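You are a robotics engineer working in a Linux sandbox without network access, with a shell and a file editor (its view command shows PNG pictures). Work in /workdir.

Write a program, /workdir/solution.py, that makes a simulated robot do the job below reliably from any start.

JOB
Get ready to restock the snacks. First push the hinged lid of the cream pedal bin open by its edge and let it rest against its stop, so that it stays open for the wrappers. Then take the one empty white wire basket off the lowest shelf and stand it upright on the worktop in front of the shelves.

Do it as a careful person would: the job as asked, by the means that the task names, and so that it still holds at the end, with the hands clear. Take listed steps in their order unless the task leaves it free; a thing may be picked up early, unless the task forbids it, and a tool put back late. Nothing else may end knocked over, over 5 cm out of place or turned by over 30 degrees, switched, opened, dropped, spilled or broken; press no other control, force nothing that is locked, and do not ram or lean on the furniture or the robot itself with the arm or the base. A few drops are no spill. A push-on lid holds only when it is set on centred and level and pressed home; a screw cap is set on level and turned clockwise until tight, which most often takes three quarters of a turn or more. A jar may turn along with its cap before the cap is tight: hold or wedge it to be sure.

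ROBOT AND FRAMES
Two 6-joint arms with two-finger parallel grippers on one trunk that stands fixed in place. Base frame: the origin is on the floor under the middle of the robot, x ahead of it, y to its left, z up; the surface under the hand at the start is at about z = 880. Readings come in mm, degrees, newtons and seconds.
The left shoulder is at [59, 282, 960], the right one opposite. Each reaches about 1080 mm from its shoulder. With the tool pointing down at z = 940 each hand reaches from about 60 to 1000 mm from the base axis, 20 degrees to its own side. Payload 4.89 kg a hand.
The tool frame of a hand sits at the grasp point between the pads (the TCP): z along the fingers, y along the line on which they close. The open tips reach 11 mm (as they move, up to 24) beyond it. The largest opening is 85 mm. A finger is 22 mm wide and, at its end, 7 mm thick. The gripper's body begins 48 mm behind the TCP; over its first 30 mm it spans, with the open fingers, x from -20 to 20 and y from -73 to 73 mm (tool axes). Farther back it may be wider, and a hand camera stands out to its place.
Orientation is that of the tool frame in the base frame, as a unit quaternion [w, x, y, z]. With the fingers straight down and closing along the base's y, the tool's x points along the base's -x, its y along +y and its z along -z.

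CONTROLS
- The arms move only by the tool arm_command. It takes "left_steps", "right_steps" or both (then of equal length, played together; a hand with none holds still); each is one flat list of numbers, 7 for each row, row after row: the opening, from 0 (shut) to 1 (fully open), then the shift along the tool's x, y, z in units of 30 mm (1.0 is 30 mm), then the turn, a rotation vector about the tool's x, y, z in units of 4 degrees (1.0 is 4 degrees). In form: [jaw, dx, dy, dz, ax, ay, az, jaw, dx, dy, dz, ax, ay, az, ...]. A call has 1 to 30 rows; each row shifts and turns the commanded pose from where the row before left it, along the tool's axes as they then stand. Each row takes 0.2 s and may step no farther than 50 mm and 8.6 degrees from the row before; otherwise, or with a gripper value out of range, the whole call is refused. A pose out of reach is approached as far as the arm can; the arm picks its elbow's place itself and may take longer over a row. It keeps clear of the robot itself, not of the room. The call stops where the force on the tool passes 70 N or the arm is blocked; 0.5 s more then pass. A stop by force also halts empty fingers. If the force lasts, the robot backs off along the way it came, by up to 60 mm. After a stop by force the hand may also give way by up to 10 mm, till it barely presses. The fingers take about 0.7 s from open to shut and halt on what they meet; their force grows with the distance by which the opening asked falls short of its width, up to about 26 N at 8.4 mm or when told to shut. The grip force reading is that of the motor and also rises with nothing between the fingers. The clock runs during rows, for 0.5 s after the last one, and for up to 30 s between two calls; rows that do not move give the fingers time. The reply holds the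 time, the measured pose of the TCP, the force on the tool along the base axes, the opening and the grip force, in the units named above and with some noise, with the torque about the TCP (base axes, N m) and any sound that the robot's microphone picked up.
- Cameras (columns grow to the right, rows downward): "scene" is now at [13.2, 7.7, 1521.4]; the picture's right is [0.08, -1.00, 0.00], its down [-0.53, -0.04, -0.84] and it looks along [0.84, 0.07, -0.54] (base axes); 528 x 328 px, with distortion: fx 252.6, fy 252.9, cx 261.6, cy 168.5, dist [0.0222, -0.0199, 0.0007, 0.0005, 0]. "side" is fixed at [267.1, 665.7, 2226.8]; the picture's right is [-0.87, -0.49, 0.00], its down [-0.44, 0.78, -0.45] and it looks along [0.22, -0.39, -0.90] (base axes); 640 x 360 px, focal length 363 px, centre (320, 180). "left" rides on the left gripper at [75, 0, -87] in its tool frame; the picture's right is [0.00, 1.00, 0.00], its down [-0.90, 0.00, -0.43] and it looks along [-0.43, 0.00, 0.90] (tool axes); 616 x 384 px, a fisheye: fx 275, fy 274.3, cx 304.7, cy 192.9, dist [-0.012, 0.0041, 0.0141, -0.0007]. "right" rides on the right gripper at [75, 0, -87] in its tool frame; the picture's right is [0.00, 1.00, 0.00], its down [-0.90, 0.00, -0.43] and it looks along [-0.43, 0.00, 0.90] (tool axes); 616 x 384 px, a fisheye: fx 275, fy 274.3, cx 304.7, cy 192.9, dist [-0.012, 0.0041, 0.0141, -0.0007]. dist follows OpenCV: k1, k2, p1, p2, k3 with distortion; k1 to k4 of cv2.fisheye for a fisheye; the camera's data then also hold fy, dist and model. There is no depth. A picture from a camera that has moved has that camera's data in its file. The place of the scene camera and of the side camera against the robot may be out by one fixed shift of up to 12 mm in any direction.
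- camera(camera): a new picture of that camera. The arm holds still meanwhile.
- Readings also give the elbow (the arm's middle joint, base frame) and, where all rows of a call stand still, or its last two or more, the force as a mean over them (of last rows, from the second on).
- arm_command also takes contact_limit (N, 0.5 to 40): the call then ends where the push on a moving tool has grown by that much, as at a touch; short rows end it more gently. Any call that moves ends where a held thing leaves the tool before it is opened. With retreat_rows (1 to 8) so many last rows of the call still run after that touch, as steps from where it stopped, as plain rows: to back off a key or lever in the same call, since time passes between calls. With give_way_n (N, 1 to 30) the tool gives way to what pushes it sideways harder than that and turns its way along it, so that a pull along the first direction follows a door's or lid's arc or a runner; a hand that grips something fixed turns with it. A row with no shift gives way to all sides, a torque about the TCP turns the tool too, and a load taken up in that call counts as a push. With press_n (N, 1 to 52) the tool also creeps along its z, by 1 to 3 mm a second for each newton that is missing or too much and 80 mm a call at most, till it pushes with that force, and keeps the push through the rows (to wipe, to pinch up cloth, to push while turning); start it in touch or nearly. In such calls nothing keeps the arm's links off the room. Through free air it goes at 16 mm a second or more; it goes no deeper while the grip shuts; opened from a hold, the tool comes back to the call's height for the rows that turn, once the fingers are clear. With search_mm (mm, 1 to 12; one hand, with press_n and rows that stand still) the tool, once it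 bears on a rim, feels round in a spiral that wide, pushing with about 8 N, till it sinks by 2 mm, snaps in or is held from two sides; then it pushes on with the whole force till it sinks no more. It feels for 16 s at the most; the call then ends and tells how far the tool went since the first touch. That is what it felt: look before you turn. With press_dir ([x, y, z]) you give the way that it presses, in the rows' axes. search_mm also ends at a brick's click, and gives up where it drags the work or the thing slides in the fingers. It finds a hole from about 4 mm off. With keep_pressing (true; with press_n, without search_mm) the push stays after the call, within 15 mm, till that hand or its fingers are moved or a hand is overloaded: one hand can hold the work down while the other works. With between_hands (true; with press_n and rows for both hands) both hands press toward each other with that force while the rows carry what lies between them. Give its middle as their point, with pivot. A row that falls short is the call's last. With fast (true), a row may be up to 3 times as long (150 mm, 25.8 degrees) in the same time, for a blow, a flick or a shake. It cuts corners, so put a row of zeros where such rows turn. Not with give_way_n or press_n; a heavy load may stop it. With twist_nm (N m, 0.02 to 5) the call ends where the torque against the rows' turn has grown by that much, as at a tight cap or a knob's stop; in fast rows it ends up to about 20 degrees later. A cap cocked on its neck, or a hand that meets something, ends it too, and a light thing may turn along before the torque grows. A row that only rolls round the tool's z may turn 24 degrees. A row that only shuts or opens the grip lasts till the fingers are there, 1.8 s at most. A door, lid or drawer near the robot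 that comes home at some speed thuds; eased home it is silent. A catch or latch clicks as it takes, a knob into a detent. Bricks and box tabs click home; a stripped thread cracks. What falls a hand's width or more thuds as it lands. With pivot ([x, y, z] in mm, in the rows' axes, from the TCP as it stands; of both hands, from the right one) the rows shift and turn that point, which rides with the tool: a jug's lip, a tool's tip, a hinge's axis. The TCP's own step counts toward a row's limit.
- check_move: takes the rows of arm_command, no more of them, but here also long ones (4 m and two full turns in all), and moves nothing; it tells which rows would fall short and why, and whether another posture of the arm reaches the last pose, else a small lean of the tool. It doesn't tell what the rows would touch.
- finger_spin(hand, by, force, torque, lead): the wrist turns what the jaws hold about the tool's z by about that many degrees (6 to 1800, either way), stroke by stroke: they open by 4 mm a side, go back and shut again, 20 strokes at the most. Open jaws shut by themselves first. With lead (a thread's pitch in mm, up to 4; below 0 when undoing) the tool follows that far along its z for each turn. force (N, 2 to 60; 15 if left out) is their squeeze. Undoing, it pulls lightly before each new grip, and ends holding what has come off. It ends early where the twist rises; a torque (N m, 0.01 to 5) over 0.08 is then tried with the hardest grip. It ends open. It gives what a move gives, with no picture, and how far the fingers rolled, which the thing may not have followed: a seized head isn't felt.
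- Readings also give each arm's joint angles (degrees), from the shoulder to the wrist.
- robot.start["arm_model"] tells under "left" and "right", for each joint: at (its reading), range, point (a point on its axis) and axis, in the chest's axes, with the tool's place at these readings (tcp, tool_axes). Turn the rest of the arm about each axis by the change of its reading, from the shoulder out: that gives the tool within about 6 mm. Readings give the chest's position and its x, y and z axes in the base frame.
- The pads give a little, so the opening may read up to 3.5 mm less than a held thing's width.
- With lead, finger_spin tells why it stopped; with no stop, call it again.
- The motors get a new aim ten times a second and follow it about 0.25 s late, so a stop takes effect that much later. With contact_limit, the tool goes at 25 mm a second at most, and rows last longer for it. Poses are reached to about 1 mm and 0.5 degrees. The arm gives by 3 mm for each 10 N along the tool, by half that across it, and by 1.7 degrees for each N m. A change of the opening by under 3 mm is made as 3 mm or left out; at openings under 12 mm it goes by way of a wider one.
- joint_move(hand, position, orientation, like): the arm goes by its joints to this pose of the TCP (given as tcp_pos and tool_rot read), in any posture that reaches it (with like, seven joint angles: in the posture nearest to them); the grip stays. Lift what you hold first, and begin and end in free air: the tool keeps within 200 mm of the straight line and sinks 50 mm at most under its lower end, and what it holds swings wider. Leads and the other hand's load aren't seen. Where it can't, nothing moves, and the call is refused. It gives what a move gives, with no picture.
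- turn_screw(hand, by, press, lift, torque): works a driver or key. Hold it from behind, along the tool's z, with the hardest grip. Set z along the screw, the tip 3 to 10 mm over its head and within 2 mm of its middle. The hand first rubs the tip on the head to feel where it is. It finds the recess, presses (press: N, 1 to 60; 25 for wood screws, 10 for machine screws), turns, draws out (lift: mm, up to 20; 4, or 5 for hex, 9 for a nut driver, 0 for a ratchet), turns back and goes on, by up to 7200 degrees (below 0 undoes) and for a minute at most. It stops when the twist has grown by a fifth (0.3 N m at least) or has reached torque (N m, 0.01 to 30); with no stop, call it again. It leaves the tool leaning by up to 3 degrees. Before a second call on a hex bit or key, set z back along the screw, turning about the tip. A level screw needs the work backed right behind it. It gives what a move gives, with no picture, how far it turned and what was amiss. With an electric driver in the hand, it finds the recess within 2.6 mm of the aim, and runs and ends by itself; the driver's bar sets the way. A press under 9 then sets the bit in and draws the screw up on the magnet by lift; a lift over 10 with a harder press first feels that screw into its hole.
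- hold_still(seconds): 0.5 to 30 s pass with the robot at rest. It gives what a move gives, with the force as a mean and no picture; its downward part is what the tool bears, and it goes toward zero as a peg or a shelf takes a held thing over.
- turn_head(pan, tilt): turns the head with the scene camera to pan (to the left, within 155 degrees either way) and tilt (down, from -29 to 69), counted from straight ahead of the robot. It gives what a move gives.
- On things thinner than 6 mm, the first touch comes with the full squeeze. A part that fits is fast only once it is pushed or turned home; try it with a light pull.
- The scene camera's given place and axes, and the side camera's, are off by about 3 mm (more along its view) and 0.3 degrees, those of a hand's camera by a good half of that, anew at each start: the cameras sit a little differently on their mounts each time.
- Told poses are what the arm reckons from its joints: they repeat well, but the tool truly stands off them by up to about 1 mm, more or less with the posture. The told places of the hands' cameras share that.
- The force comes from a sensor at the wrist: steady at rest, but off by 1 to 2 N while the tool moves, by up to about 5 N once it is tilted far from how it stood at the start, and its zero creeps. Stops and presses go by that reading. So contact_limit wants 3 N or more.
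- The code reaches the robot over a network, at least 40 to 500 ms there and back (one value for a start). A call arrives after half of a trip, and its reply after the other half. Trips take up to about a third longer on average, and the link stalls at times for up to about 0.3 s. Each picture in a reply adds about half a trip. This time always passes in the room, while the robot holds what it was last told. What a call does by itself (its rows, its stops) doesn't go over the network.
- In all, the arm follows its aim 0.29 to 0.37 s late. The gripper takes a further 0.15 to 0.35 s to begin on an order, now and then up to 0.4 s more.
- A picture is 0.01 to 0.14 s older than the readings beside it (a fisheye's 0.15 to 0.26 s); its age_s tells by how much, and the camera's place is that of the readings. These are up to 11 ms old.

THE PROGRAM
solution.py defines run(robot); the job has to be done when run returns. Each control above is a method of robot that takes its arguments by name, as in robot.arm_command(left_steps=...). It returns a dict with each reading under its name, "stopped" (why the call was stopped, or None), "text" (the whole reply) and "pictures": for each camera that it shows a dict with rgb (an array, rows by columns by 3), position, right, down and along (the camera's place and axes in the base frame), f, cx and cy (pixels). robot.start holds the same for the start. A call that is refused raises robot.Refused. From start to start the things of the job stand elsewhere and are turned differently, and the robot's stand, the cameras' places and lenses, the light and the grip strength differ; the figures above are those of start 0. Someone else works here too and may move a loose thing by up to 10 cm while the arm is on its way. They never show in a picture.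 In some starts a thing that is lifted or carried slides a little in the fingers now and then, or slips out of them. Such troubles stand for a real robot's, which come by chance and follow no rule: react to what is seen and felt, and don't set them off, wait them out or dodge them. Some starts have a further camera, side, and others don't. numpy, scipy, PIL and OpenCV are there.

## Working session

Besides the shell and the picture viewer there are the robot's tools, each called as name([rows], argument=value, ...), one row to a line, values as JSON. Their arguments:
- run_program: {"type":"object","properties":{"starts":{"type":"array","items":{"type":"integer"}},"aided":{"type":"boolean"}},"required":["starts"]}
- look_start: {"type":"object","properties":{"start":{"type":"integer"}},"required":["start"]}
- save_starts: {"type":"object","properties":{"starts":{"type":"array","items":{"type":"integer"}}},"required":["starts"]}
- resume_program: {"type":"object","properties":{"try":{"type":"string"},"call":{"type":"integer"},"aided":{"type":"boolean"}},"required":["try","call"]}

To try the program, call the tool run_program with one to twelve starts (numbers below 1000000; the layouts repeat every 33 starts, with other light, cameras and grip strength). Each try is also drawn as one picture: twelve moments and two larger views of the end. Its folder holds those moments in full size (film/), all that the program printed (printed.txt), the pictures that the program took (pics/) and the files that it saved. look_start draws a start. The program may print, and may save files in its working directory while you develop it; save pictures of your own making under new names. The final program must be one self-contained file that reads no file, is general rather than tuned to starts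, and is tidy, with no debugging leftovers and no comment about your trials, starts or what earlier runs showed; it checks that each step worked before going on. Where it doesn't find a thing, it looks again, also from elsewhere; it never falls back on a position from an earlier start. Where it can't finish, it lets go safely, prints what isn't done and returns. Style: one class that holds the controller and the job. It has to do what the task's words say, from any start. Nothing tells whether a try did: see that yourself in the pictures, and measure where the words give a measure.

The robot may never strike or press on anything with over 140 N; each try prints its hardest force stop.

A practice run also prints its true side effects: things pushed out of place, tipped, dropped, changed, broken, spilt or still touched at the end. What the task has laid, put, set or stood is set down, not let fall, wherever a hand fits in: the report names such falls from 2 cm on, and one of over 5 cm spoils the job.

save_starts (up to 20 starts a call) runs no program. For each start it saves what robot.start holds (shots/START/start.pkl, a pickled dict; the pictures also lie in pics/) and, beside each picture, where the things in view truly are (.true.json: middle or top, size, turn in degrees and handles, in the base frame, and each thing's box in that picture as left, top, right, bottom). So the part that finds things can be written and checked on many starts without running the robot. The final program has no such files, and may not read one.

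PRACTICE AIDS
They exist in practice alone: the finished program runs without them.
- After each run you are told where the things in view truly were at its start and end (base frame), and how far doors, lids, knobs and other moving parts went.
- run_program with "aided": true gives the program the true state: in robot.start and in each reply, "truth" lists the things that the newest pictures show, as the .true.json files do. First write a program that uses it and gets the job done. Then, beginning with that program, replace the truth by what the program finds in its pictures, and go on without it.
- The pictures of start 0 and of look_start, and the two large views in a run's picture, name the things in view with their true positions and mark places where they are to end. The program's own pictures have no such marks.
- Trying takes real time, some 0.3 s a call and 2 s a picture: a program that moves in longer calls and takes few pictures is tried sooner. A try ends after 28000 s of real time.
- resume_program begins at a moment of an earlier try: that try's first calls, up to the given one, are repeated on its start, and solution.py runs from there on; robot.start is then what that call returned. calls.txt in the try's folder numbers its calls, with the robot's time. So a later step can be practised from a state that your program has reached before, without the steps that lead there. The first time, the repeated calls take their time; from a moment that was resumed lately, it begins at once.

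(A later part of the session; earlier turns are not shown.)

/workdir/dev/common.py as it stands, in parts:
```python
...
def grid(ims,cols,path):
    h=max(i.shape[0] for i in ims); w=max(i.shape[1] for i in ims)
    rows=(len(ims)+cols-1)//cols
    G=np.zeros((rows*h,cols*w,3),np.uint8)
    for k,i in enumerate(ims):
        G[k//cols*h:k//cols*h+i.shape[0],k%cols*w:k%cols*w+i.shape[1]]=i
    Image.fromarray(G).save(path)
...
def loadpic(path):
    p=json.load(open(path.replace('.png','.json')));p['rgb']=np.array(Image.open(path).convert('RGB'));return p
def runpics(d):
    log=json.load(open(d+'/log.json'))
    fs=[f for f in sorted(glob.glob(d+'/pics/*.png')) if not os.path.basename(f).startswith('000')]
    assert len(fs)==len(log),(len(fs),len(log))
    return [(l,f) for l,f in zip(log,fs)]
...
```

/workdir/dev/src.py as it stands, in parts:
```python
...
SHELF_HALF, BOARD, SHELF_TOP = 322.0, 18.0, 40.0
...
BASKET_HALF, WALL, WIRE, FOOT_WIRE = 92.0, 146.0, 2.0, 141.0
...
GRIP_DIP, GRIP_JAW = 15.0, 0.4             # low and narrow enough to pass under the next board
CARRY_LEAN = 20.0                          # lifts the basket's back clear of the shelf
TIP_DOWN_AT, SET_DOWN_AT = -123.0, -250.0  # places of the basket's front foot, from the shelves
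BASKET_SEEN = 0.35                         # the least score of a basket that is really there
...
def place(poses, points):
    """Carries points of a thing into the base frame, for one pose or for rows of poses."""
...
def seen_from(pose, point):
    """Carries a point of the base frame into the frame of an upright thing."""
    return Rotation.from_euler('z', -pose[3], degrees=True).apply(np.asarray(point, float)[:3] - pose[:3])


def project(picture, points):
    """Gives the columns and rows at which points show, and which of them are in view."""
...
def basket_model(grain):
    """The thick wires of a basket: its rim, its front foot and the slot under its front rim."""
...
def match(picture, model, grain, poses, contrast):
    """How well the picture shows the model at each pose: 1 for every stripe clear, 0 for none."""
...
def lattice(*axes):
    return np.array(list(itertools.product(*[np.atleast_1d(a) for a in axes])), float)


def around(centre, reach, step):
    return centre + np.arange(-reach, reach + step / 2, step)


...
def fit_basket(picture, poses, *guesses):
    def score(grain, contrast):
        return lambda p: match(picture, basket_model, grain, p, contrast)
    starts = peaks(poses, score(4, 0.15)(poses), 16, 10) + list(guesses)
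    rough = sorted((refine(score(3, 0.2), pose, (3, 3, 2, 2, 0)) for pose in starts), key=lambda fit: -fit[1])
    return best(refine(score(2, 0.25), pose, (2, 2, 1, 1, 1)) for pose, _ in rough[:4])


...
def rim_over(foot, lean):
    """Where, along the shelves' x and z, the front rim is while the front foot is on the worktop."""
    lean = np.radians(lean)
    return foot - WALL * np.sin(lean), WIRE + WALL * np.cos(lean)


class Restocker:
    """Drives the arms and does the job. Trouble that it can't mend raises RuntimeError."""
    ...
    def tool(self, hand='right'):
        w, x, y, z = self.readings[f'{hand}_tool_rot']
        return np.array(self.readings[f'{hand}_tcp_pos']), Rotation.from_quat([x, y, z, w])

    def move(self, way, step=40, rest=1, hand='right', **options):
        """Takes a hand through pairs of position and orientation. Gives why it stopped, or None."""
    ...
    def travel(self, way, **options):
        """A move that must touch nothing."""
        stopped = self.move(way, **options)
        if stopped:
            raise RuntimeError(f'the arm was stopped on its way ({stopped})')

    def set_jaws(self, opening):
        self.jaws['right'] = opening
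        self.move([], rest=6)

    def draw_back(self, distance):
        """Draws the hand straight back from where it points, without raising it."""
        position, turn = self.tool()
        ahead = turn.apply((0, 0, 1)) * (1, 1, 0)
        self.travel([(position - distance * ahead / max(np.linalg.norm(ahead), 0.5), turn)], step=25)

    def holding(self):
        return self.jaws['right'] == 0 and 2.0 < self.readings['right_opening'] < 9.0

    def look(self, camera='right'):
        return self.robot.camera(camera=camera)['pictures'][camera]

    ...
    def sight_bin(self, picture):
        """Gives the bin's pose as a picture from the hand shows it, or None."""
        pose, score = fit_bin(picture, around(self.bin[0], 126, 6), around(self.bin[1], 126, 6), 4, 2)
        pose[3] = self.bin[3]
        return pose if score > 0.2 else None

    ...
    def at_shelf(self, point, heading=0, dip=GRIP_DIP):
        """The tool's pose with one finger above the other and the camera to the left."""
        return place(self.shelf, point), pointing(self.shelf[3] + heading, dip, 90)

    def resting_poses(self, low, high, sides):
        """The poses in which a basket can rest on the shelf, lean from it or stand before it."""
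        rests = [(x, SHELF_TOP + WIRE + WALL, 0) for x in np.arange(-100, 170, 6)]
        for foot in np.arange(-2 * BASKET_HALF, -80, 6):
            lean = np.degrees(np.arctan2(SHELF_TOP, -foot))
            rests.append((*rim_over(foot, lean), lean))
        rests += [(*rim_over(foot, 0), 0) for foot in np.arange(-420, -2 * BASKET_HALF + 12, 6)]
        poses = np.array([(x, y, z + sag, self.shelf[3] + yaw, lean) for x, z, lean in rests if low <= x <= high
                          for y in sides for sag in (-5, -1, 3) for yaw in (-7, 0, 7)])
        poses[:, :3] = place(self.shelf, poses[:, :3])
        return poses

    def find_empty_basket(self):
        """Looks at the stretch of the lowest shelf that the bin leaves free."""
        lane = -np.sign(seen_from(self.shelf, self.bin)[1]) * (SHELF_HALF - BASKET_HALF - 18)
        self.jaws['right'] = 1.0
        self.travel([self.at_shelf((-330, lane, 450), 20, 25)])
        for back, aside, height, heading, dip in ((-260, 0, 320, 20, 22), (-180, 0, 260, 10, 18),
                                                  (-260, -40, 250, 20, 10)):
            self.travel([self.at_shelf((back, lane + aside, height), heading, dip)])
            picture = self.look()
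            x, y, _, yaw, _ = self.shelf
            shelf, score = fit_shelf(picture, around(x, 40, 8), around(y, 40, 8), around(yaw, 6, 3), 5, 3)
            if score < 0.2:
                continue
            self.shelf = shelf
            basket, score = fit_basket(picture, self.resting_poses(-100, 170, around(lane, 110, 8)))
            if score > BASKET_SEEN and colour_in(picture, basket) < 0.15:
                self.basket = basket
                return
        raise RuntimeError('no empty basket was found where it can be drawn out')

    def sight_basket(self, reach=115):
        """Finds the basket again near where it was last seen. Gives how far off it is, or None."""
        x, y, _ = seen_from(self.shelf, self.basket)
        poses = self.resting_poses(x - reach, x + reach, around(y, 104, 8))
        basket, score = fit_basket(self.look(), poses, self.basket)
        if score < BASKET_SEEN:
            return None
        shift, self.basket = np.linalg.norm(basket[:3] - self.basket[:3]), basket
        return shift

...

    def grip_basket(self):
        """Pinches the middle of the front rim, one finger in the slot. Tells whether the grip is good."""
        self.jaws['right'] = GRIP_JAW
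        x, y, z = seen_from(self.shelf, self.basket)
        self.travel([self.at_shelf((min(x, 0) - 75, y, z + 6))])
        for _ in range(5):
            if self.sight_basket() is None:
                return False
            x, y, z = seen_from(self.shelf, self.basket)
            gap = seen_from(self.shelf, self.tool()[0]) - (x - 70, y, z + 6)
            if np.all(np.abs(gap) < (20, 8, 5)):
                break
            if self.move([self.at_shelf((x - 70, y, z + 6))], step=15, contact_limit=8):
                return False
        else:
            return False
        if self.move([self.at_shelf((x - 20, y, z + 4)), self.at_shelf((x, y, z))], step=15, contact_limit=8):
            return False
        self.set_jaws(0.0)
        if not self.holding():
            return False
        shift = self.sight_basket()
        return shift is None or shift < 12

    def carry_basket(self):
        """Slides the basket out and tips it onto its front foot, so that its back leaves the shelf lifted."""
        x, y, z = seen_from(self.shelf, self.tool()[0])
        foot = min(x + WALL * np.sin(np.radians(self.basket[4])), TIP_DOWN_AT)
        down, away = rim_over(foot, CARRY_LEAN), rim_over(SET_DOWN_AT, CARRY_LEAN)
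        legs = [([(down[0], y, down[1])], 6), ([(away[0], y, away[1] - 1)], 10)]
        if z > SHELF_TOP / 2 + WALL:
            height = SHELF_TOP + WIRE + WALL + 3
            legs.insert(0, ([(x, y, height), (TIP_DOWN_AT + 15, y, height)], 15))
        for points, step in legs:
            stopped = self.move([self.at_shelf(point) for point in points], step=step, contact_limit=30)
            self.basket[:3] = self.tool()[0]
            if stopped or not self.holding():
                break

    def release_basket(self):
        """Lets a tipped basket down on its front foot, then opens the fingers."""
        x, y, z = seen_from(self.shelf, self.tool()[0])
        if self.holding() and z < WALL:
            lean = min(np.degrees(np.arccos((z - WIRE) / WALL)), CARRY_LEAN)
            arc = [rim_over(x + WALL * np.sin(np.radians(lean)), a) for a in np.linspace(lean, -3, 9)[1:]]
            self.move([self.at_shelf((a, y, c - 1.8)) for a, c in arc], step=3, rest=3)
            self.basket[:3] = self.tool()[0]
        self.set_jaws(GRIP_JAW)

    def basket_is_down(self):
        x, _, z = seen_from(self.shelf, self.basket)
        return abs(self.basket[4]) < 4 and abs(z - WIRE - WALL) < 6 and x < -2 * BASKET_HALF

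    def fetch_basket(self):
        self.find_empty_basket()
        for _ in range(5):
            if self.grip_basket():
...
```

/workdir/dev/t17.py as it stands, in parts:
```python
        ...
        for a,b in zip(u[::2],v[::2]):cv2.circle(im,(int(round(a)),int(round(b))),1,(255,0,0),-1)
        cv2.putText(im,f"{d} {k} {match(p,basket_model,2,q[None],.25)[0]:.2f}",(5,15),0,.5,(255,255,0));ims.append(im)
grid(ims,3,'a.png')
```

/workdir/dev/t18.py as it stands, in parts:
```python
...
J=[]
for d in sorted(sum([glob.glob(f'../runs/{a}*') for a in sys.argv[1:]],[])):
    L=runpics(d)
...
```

run_program(starts=[0,1,13,15], aided=true)

```text
start 0: the program ran to its end; ended at 162 s after 58 calls; force stops 0; side effects: none; picture: runs/010_start0/film.png
truly, at the start (base frame, mm): pedal bin lid middle [660.0, 219.0, 1243.0], turned to -0.0 degrees (shut 0.0, open 94.0); fruit snack basket middle [1008.0, -113.0, 995.0], turned -93.0 degrees; pedal bin middle [660.0, 220.0, 1052.0], turned 0.0 degrees; jar lid middle [800.0, -330.0, 972.0], turned -80.0 degrees; pedal middle [660.0, 70.0, 919.0], turned to -0.0 degrees (shut 0.0, open 6.0); popping corn jar middle [800.0, -330.0, 927.0], turned -80.0 degrees
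truly, at the end (base frame, mm): pedal bin lid middle [660.0, 368.0, 1354.0], turned to 94.0 degrees (shut 0.0, open 94.0); fruit snack basket middle [770.0, -111.0, 955.0], turned -90.0 degrees; worktop in front of the shelves top [685.0, 100.0, 880.0], turned -90.0 degrees; pedal middle [660.0, 70.0, 919.0], turned to -0.0 degrees (shut 0.0, open 6.0); jar lid middle [800.0, -330.0, 972.0], turned -80.0 degrees; popping corn jar middle [800.0, -330.0, 927.0], turned -80.0 degrees; pedal bin middle [660.0, 220.0, 1052.0], turned 0.0 degrees; jar lid middle [959.0, 57.0, 1041.0], turned -86.0 degrees; chopped peanut jar middle [978.0, 47.0, 1236.0], turned -90.0 degrees
truly, parts that move: pedal bin lid turns from 0 (shut) to 94 (open) degrees: -0 at the start, -0 to 94 on the way, 94 at the end; pedal turns from 0 (shut) to 6 (open) degrees: -0 at the start, -0 to -0 on the way, -0 at the end; dial turns from 0 (shut) to 355 (open) degrees: 0 at the start, 0 to 0 on the way, 0 at the end; top right pantry counter drawer slides from 0 (shut) to 705 (open) mm: 0 at the start, 0 to 0 on the way, 0 at the end
FAULTS 80 pull
Done: the bin's lid is open and the empty basket stands on the worktop.

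start 1: the program ran to its end; ended at 144 s after 54 calls; force stops 0; side effects: none; picture: runs/010_start1/film.png
truly, at the start (base frame, mm): pedal bin lid middle [560.0, 119.0, 1243.0], turned to -0.0 degrees (shut 0.0, open 94.0); fruit snack basket middle [902.0, -213.0, 993.0], turned -93.0 degrees; worktop in front of the shelves top [585.0, 0.0, 880.0], turned -90.0 degrees; jar lid middle [700.0, -430.0, 972.0], turned -80.0 degrees; pedal bin middle [560.0, 120.0, 1052.0], turned 0.0 degrees; popping corn jar middle [700.0, -430.0, 927.0], turned -80.0 degrees; pedal middle [560.0, -30.0, 919.0], turned to -0.0 degrees (shut 0.0, open 6.0); chopped peanut jar middle [878.0, -53.0, 1236.0], turned -90.0 degrees; wooden jar lid middle [878.0, -53.0, 1286.0], turned -90.0 degrees; almond jar middle [955.0, -239.0, 1259.0], turned -90.0 degrees
truly, at the end (base frame, mm): pedal bin lid middle [560.0, 268.0, 1354.0], turned to 94.0 degrees (shut 0.0, open 94.0); fruit snack basket middle [678.0, -221.0, 955.0], turned -89.0 degrees; worktop in front of the shelves top [585.0, 0.0, 880.0], turned -90.0 degrees; jar lid middle [700.0, -430.0, 972.0], turned -80.0 degrees; chopped peanut jar middle [878.0, -53.0, 1236.0], turned -90.0 degrees; pedal middle [560.0, -30.0, 919.0], turned to -0.0 degrees (shut 0.0, open 6.0); wooden jar lid middle [878.0, -53.0, 1286.0], turned -90.0 degrees; popping corn jar middle [700.0, -430.0, 927.0], turned -80.0 degrees; jar lid middle [854.0, -43.0, 1041.0], turned -85.0 degrees; almond jar middle [955.0, -239.0, 1259.0], turned -90.0 degrees; gummy worm jar middle [950.0, -122.0, 1258.0], turned -90.0 degrees; wooden jar lid middle [955.0, -239.0, 1332.0], turned -90.0 degrees; wooden jar lid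 middle [950.0, -122.0, 1332.0], turned -90.0 degrees; almond butter jar middle [856.0, -43.0, 986.0], turned -85.0 degrees; jar lid middle [853.0, 38.0, 1040.0], turned -88.0 degrees; pedal bin middle [560.0, 120.0, 1052.0], turned 0.0 degrees
truly, parts that move: pedal bin lid turns from 0 (shut) to 94 (open) degrees: -0 at the start, -0 to 94 on the way, 94 at the end; pedal turns from 0 (shut) to 6 (open) degrees: -0 at the start, -0 to -0 on the way, -0 at the end; dial turns from 0 (shut) to 355 (open) degrees: 0 at the start, 0 to 0 on the way, 0 at the end; top right pantry counter drawer slides from 0 (shut) to 705 (open) mm: 0 at the start, 0 to 0 on the way, 0 at the end
FAULTS 40 lean
Not done: the basket does not stand on the worktop. Reason: the basket was lost from sight.

start 13: the program ran to its end; ended at 108 s after 38 calls; force stops 0; side effects: none; picture: runs/010_start13/film.png
truly, at the start (base frame, mm): pedal bin lid middle [660.0, 169.0, 1243.0], turned to -0.0 degrees (shut 0.0, open 94.0); fruit snack basket middle [1084.0, -163.0, 995.0], turned -93.0 degrees; worktop in front of the shelves top [685.0, 50.0, 880.0], turned -90.0 degrees; pedal bin middle [660.0, 170.0, 1052.0], turned 0.0 degrees; jar lid middle [800.0, -380.0, 972.0], turned -80.0 degrees; pedal middle [660.0, 20.0, 919.0], turned to -0.0 degrees (shut 0.0, open 6.0); popping corn jar middle [800.0, -380.0, 927.0], turned -80.0 degrees
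truly, at the end (base frame, mm): pedal bin lid middle [660.0, 318.0, 1354.0], turned to 94.0 degrees (shut 0.0, open 94.0); fruit snack basket middle [809.0, -165.0, 955.0], turned -92.0 degrees; worktop in front of the shelves top [685.0, 50.0, 880.0], turned -90.0 degrees; pedal middle [660.0, 20.0, 919.0], turned to -0.0 degrees (shut 0.0, open 6.0); jar lid middle [800.0, -380.0, 972.0], turned -80.0 degrees; popping corn jar middle [800.0, -380.0, 927.0], turned -80.0 degrees; pedal bin middle [660.0, 170.0, 1052.0], turned 0.0 degrees; chopped peanut jar middle [978.0, -3.0, 1236.0], turned -90.0 degrees
truly, parts that move: pedal bin lid turns from 0 (shut) to 94 (open) degrees: -0 at the start, -0 to 94 on the way, 94 at the end; pedal turns from 0 (shut) to 6 (open) degrees: -0 at the start, -0 to -0 on the way, -0 at the end; dial turns from 0 (shut) to 355 (open) degrees: 0 at the start, 0 to 0 on the way, 0 at the end; top right pantry counter drawer slides from 0 (shut) to 705 (open) mm: 0 at the start, 0 to 0 on the way, 0 at the end
FAULTS 86 drag
Done: the bin's lid is open and the empty basket stands on the worktop.

start 15: the program ran to its end; ended at 87 s after 33 calls; force stops 0; side effects: none; picture: runs/010_start15/film.png
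truly, at the start (base frame, mm): pedal bin lid middle [660.0, 119.0, 1243.0], turned to -0.0 degrees (shut 0.0, open 94.0); fruit snack basket middle [1015.0, -213.0, 995.0], turned -93.0 degrees; pedal bin middle [660.0, 120.0, 1052.0], turned 0.0 degrees; jar lid middle [800.0, -430.0, 972.0], turned -80.0 degrees; pedal middle [660.0, -30.0, 919.0], turned to -0.0 degrees (shut 0.0, open 6.0); kitchen scale tare button middle [764.0, 435.0, 899.0], slid to -0.0 (shut 0.0, open 2.0); popping corn jar middle [800.0, -430.0, 927.0], turned -80.0 degrees
truly, at the end (base frame, mm): pedal bin lid middle [660.0, 268.0, 1354.0], turned to 94.0 degrees (shut 0.0, open 94.0); fruit snack basket middle [765.0, -206.0, 955.0], turned -78.0 degrees; worktop in front of the shelves top [685.0, 0.0, 880.0], turned -90.0 degrees; pedal middle [660.0, -30.0, 919.0], turned to -0.0 degrees (shut 0.0, open 6.0); jar lid middle [800.0, -430.0, 972.0], turned -80.0 degrees; popping corn jar middle [800.0, -430.0, 927.0], turned -80.0 degrees; chopped peanut jar middle [978.0, -53.0, 1236.0], turned -90.0 degrees; wooden jar lid middle [978.0, -53.0, 1286.0], turned -90.0 degrees; pedal bin middle [660.0, 120.0, 1052.0], turned 0.0 degrees
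truly, parts that move: pedal bin lid turns from 0 (shut) to 94 (open) degrees: -0 at the start, -0 to 94 on the way, 94 at the end; pedal turns from 0 (shut) to 6 (open) degrees: -0 at the start, -0 to -0 on the way, -0 at the end; kitchen scale tare button slides from 0 (shut) to 2 (open) mm: -0 at the start, -0 to -0 on the way, -0 at the end; dial turns from 0 (shut) to 355 (open) degrees: 0 at the start, 0 to 0 on the way, 0 at the end
FAULTS None down
Not done: the basket does not stand on the worktop. Reason: the basket was lost from sight.
```

```bash
cd /workdir; for s in 1 15; do echo == $s; sed -n '/find_empty/,$p' runs/010_start$s/trace.txt | grep -v "set_jaws<rel" | cut -c1-150 | tail -24; done; echo; for s in 0 1 13; do echo == $s; grep -A2 "look.*read_lid" runs/010_start$s/trace.txt | cut -c1-90; done; cd dev; cat > t19.py <<'E'
from common import runpics,loadpic,glob,grid
from src import *
ims=[]
for d in ('010_start1','010_start15'):
    L=runpics('../runs/'+d)
    for k in range(len(L)-3,len(L)):
        l,f=L[k];p=loadpic(f);H=np.array(sorted(l['T']['fruit snack basket']['handles']));X=H[1]-H[0]
        q=np.array([*H[0],np.degrees(np.arctan2(X[1],X[0])),np.degrees(np.arcsin(X[2]/np.linalg.norm(X)))])
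        rows,_=basket_model(2);u,v,s=project(p,place(q,rows[:,0].reshape(-1,3)))
        im=p['rgb'].copy()
        for a,b in zip(u[::2],v[::2]):cv2.circle(im,(int(round(a)),int(round(b))),1,(255,0,0),-1)
        cv2.putText(im,f"{d} {k} {match(p,basket_model,2,q[None],.25)[0]:.2f}",(5,15),0,.5,(255,255,0));ims.append(im)
grid(ims,3,'a.png')
E
python t19.py
```

```text
== 1
96.8 grip_basket<fetch_basket [809.8, -209.9, 1065.3] err [0.6 0.2 0.5] F [3.8, -1.8, 1.9] open 34.0  
99.6 set_jaws<grip_basket [809.9, -209.9, 1064.8] err  F [4.5, -2.4, 2.6] open 4.4  
   look 12 sight_basket<grip_basket TRUE bin [560.0, 120.0] 0.0 lid 94.0 rim [808.0, -209.0, 1064.0] -93.0 1
      fit_basket [ 810.1 -209.3 1066.8   -3.     1. ] 0.574315522196567
107.8 carry_basket<fetch_basket [651.3, -209.4, 1021.6] err [-1.  -0.9  2.4] F [5.0, -2.7, 7.2] open 4.4  
111.2 set_jaws<carry_basket [652.0, -209.3, 1022.0] err  F [4.3, -0.9, 2.2] open 34.0  
115.1 draw_back<watch_basket [561.1, -208.3, 1019.4] err [-0.9 -0.5 -2.6] F [4.2, -0.4, 2.4] open 34.0  
116.8 watch_basket<fetch_basket [542.0, -208.9, 1111.9] err [-0.  -0.6 -0.1] F [4.7, -0.6, 1.2] open 34.0  
   look 13 sight_basket<watch_basket TRUE bin [560.0, 120.0] 0.0 lid 94.0 rim [653.0, -211.0, 1024.0] -94.0 14
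      fit_basket [ 838.  -224.3 1068.8   -6.2    6.2] 0.4878629556882518
122.8 grip_basket<fetch_basket [750.0, -223.0, 1075.3] err [-0.1  0.6  0.5] F [4.2, -1.9, 2.8] open 34.0  
   look 14 sight_basket<grip_basket TRUE bin [560.0, 120.0] 0.0 lid 94.0 rim [607.0, -224.0, 1028.0] -90.0 0
      fit_basket [ 820.  -197.9 1058.5    5.     2. ] 0.14585764156615616
128.9 draw_back<watch_basket [660.5, -222.6, 1075.6] err [ 0.5 -0.2  0.2] F [4.5, -1.3, 3.2] open 34.0  
130.5 watch_basket<fetch_basket [694.5, -222.7, 1158.6] err [-0.6  0.4 -0.2] F [4.3, 0.3, 1.6] open 34.0  
   look 15 sight_basket<watch_basket TRUE bin [560.0, 120.0] 0.0 lid 94.0 rim [586.0, -223.0, 1028.0] -89.0 0
      fit_basket [ 647.  -176.2 1027.3    6.    16.9] 0.12349300023079782
134.9 watch_basket<fetch_basket [645.3, -222.6, 1129.3] err [0.2 0.1 0.5] F [4.5, -0.6, 1.5] open 34.0  
   look 16 sight_basket<watch_basket TRUE bin [560.0, 120.0] 0.0 lid 94.0 rim [586.0, -223.0, 1028.0] -89.0 0
      fit_basket [ 647.2 -175.7 1027.5   -2.    -2. ] 0.11198897915935456
139.6 watch_basket<fetch_basket [675.1, -223.5, 1208.5] err [ 0.  -0.6 -0.2] F [2.8, -0.4, 0.6] open 34.0  
   look 17 sight_basket<watch_basket TRUE bin [560.0, 120.0] 0.0 lid 94.0 rim [586.0, -223.0, 1028.0] -89.0 0
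      fit_basket [ 754.8 -192.8 1051.8    1.2    0.2] 0.24826134896429017
144.4 draw_back<let_go [576.7, -239.8, 1208.5] err [0.2 0.2 0. ] F [3.6, 0.2, 1.1] open 34.0  
== 15
   look 5 find_empty_basket<fetch_basket TRUE bin [660.0, 120.0] 0.0 lid 94.0 rim [923.0, -208.0, 1068.0] -93.0 0
      fit_shelf [927.    2.  880.   -0.2   0. ] 0.45413416912630933
      fit_basket [ 926.6 -205.  1066.8   -2.2    0. ] 0.7137045268245166
      colour_in 0.04874414950609207
51.0 grip_basket<fetch_basket [851.6, -205.6, 1073.2] err [ 0.5 -1.   0.5] F [-2.1, 0.1, -4.9] open 34.0  
   look 6 sight_basket<grip_basket TRUE bin [660.0, 120.0] 0.0 lid 94.0 rim [923.0, -208.0, 1068.0] -93.0 0
      fit_basket [ 927.1 -207.7 1068.5   -2.5    0. ] 0.6849960464202351
57.1 grip_basket<fetch_basket [927.4, -208.0, 1068.5] err [ 0.3 -0.3  0. ] F [-3.1, -0.5, -5.2] open 34.0  
59.5 set_jaws<grip_basket [927.6, -208.0, 1068.0] err  F [-2.2, -0.2, -4.5] open 4.4  
   look 7 sight_basket<grip_basket TRUE bin [660.0, 120.0] 0.0 lid 94.0 rim [923.0, -209.0, 1069.0] -93.0 0
      fit_basket [ 927.1 -206.2 1070.    -3.    -0.8] 0.4459419434937473
65.5 carry_basket<fetch_basket [817.5, -207.1, 1072.6] err [-0.6  0.4  1.6] F [-2.1, -0.4, -6.5] open 4.4  
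67.8 set_jaws<carry_basket [817.3, -207.1, 1072.4] err  F [-3.3, -0.4, -5.6] open 34.5  
71.5 draw_back<watch_basket [727.0, -207.0, 1072.4] err [-0.3 -0.   0. ] F [-1.9, 0.7, -6.9] open 34.5  
73.2 watch_basket<fetch_basket [708.0, -206.1, 1163.0] err [0.7 0.5 0.6] F [-3.0, -0.3, -3.7] open 34.0  
   look 8 sight_basket<watch_basket TRUE bin [660.0, 120.0] 0.0 lid 94.0 rim [674.0, -225.0, 1028.0] -78.0 0
      fit_basket [ 927.5 -104.4 1067.8    0.2   -0.5] 0.15386953461902889
77.6 watch_basket<fetch_basket [656.6, -206.8, 1131.8] err [-0.7 -0.4 -0.6] F [-2.3, -0.4, -4.2] open 34.0  
   look 9 sight_basket<watch_basket TRUE bin [660.0, 120.0] 0.0 lid 94.0 rim [674.0, -225.0, 1028.0] -78.0 0
      fit_basket [ 674.6 -206.  1027.    12.     0. ] 0.16505889886680097
82.0 watch_basket<fetch_basket [687.7, -206.1, 1212.4] err [ 0.4  0.4 -0. ] F [-2.5, -0.2, -4.2] open 34.0  
   look 10 sight_basket<watch_basket TRUE bin [660.0, 120.0] 0.0 lid 94.0 rim [674.0, -225.0, 1028.0] -78.0 0
      fit_basket [ 926.  -105.4 1067.8    0.8    0. ] 0.16827935765461757
86.7 draw_back<let_go [589.5, -223.1, 1212.3] err [ 0.3  0.4 -0.1] F [-1.4, -0.2, -3.0] open 34.0  

== 0
   look 4 read_lid<open_lid TRUE bin [660.0, 220.0] 0.0 lid 80.5 rim [916.0, -108.0, 1068.
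      fit_bin [659. 215. 880.   0.   0.] 0.30416653424202167
      fit_lid [-90.   80.5] 0.892628347243061
--
   look 5 read_lid<open_lid TRUE bin [660.0, 220.0] 0.0 lid 94.0 rim [916.0, -108.0, 1068.
      fit_bin [658. 215. 880.   0.   0.] 0.3026220145986197
      fit_lid [-90.  94.] 0.7030362096612822
== 1
   look 4 read_lid<open_lid TRUE bin [560.0, 120.0] 0.0 lid -0.0 rim [807.0, -209.0, 1063.
      fit_bin [561. 120. 880.   0.   0.] 0.39871993485477164
      fit_lid [-90.5 101.2] 0.02745811464119805
--
   look 5 read_lid<open_lid TRUE bin [560.0, 120.0] 0.0 lid -0.0 rim [807.0, -209.0, 1063.
      fit_bin [562. 118. 880.   0.   0.] 0.36699003022020105
      fit_lid [-90.5  72.8] 0.04980643314213741
--
   look 9 read_lid<open_lid TRUE bin [560.0, 120.0] 0.0 lid 94.0 rim [807.0, -209.0, 1063.
      fit_bin [559. 118. 880.   0.   0.] 0.3594330453265149
      fit_lid [-90.5  94. ] 0.80885503631697
== 13
   look 4 read_lid<open_lid TRUE bin [660.0, 170.0] 0.0 lid 86.8 rim [992.0, -158.0, 1068.
      fit_bin [658. 168. 880.   0.   0.] 0.2968748736334358
      fit_lid [-90.   87.2] 0.7757710833570256
--
   look 5 read_lid<open_lid TRUE bin [660.0, 170.0] 0.0 lid 94.0 rim [992.0, -158.0, 1068.
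      fit_bin [657. 168. 880.   0.   0.] 0.2906091137878271
      fit_lid [-90.  94.] 0.686796848655177
```

View /workdir/dev/a.png

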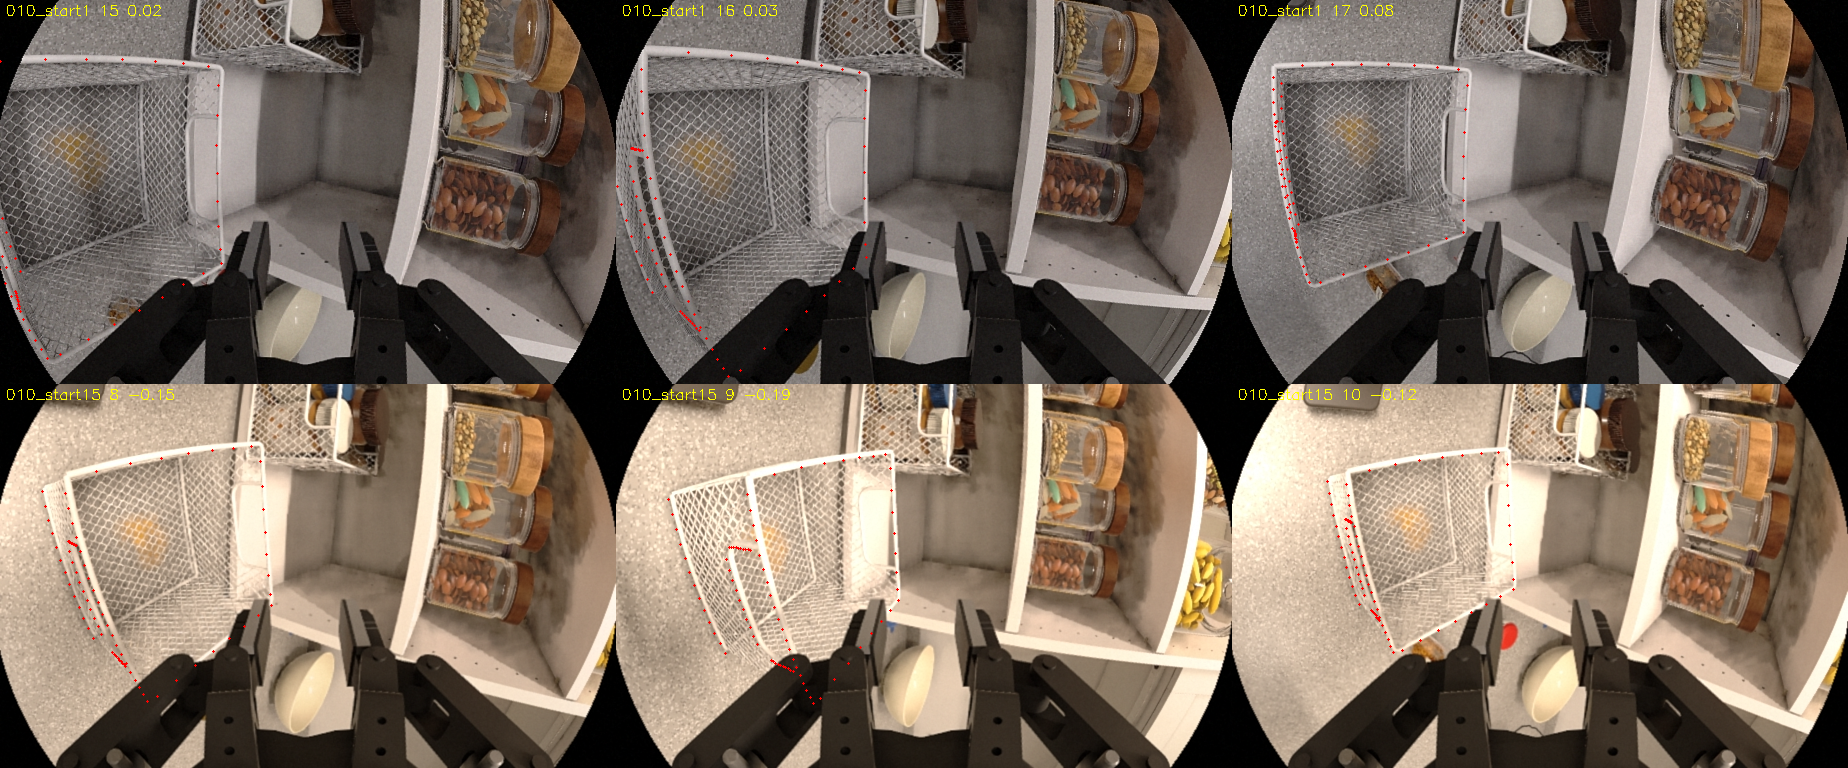

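```bash
cd /workdir/dev; python - <<'E'
s=open('src.py').read()
def rep(a,b):
    global s
    assert s.count(a)==1,(a,s.count(a))
    s=s.replace(a,b)
def between(a,b,new):
    global s
    i,j=s.index(a),s.index(b);s=s[:i]+new+s[j:]
between("    def resting_poses","    def find_empty_basket",'''    def resting_poses(self, low, high, sides, yaws=(-7, 0, 7)):
        """The poses in which a basket can rest on the shelf, lean from it or stand before it."""
        rests = [(x, SHELF_TOP + WIRE + WALL, 0) for x in np.arange(-100, 170, 6)]
        for foot, slack in lattice(np.arange(-2 * BASKET_HALF, -80, 6), (-3, 0)):
            lean = np.degrees(np.arctan2(SHELF_TOP, -foot)) + slack
            rests.append((*rim_over(foot, lean), lean))
        rests += [(*rim_over(foot, 0), 0) for foot in np.arange(-340, 12 - 2 * BASKET_HALF, 6)]
        poses = np.array([(x, y, z + sag, self.shelf[3] + yaw, lean) for x, z, lean in rests if low <= x <= high
                          for y in sides for sag in (-5, -1, 3) for yaw in yaws])
        poses[:, :3] = place(self.shelf, poses[:, :3])
        return poses

''')
between("    def sight_basket","    def grip_basket",'''    def sight_basket(self, reach=115, yaws=(-7, 0, 7)):
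        """Finds the basket again near where it was last seen. Gives how far off it is, or None."""
        x, y, _ = seen_from(self.shelf, self.basket)
        poses = self.resting_poses(x - reach, x + reach, around(y, 96, 8), yaws)
        basket, score = fit_basket(self.look(), poses, self.basket)
        if score < BASKET_SEEN:
            return None
        shift, self.basket = np.linalg.norm(basket[:3] - self.basket[:3]), basket
        return shift

    def watch_basket(self):
        """Draws the hand well back and finds the basket anew, wherever it has come to rest."""
        self.draw_back(90 + max(0, seen_from(self.shelf, self.tool()[0])[0]))
        self.jaws['right'] = GRIP_JAW
        y = seen_from(self.shelf, self.basket)[1]
        for x, z, heading, dip in ((-365, 240, 10, 28), (-380, 300, 20, 35), (-260, 300, 20, 22), (-160, 300, 10, 22)):
            self.travel([self.at_shelf((x, y, z), heading, dip)])
            if self.sight_basket(np.inf, around(0, 14, 7)) is not None:
                return
        raise RuntimeError('the basket was lost from sight')

''')
between("    def release_basket","    def basket_is_down",'''    def release_basket(self):
        """Opens the fingers once the basket rests: let down on the worktop, or else back on the shelf."""
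        if self.readings['right_opening'] < RIM_GRIP[0]:
            return
        x, y, z = seen_from(self.shelf, self.tool()[0])
        if self.holding() and x < -BASKET_HALF / 2:
            if z < WALL:
                lean = min(np.degrees(np.arccos((z - WIRE) / WALL)), CARRY_LEAN)
                arc = [rim_over(x + WALL * np.sin(np.radians(lean)), a) for a in np.linspace(lean, -3, 9)[1:]]
                self.move([self.at_shelf((a, y, c - PRESS)) for a, c in arc], step=3, rest=3)
            elif x > rim_over(TIP_DOWN_AT, CARRY_LEAN)[0] - 10:
                self.move([self.at_shelf((a, y, LIFTED_RIM)) for a in (max(x, TIP_DOWN_AT), -10)], step=10,
                          contact_limit=20)
            self.basket[:3] = self.tool()[0]
        self.set_jaws(GRIP_JAW)

''')
rep("""            height = SHELF_TOP + WIRE + WALL + 3
            legs.insert(0, ([(x, y, height), (TIP_DOWN_AT + 15, y, height)], 15))""","""            legs.insert(0, ([(x, y, LIFTED_RIM), (TIP_DOWN_AT + 15, y, LIFTED_RIM)], 15))""")
rep("away[1] - 1)]","away[1] - PRESS / 2)]")
rep("2.0 < self.readings['right_opening'] < 9.0","RIM_GRIP[0] < self.readings['right_opening'] < RIM_GRIP[1]")
rep("CARRY_LEAN = 20.0 ","""RIM_GRIP = (2.0, 9.0)                      # the opening while the fingers pinch the rim's wire
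LIFTED_RIM = SHELF_TOP + WIRE + WALL + 3   # the rim's height while the basket slides out
PRESS = 1.8                                # keeps the tipped basket's front foot on the worktop
CARRY_LEAN = 20.0 """)
rep("return pose if score > 0.2 else None","return pose if score > 0.17 else None")
open('src.py','w').write(s)
E
cat > t20.py <<'E'
from common import runpics,loadpic
from src import *
import time
np.set_printoptions(precision=1,suppress=True,linewidth=200)
class F: start={}
for d,ks in (('010_start1',(13,)),('010_start0',range(9,16)),('010_start13',(-1,)),('010_start15',(9,))):
    L=runpics('../runs/'+d);r=Restocker(F);r.shelf=np.array(L[-1][0]['est']['shelf'])
    for k in ks:
        if k>=len(L):break
        l,f=L[k];p=loadpic(f);H=np.array(sorted(l['T']['fruit snack basket']['handles']));X=H[1]-H[0]
        if 'watch' not in l['tag']:continue
        q=np.array([*H[0],np.degrees(np.arctan2(X[1],X[0])),np.degrees(np.arcsin(X[2]/np.linalg.norm(X)))])
        t=time.time();P=r.resting_poses(-1e9,1e9,around(-208,96,8),around(0,14,7));b,sc=fit_basket(p,P)
        print(d,k,seen_from(r.shelf,q),q[3:],b-q,round(sc,2),len(P),round(time.time()-t,1))
E
python t20.py
```

```text
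010_start1 13 [-172.2 -210.5  144. ] [-3.8 14.1] [ 2.   1.4  1.4 -1.2 -0.2] 0.53 40875 3.0
010_start0 9 [ -62.1 -207.3  180. ] [-3.1  2.5] [190.3 -10.7   3.5  -0.1  -8. ] 0.53 40875 3.2
010_start0 12 [  20.9 -209.9  188. ] [0.3 0. ] [ 4.6  0.2 -3.2 -0.6 -0.8] 0.73 40875 3.0
010_start13 -1 [-209.9 -211.1  148. ] [-1.9  0. ] [2.7 3.1 0.  0.1 0. ] 0.6 40875 2.6
010_start15 9 [-252.  -228.1  148. ] [11.9  0. ] [ 4.3  2.3 -1.2  0.4  0. ] 0.3 40875 2.6
```

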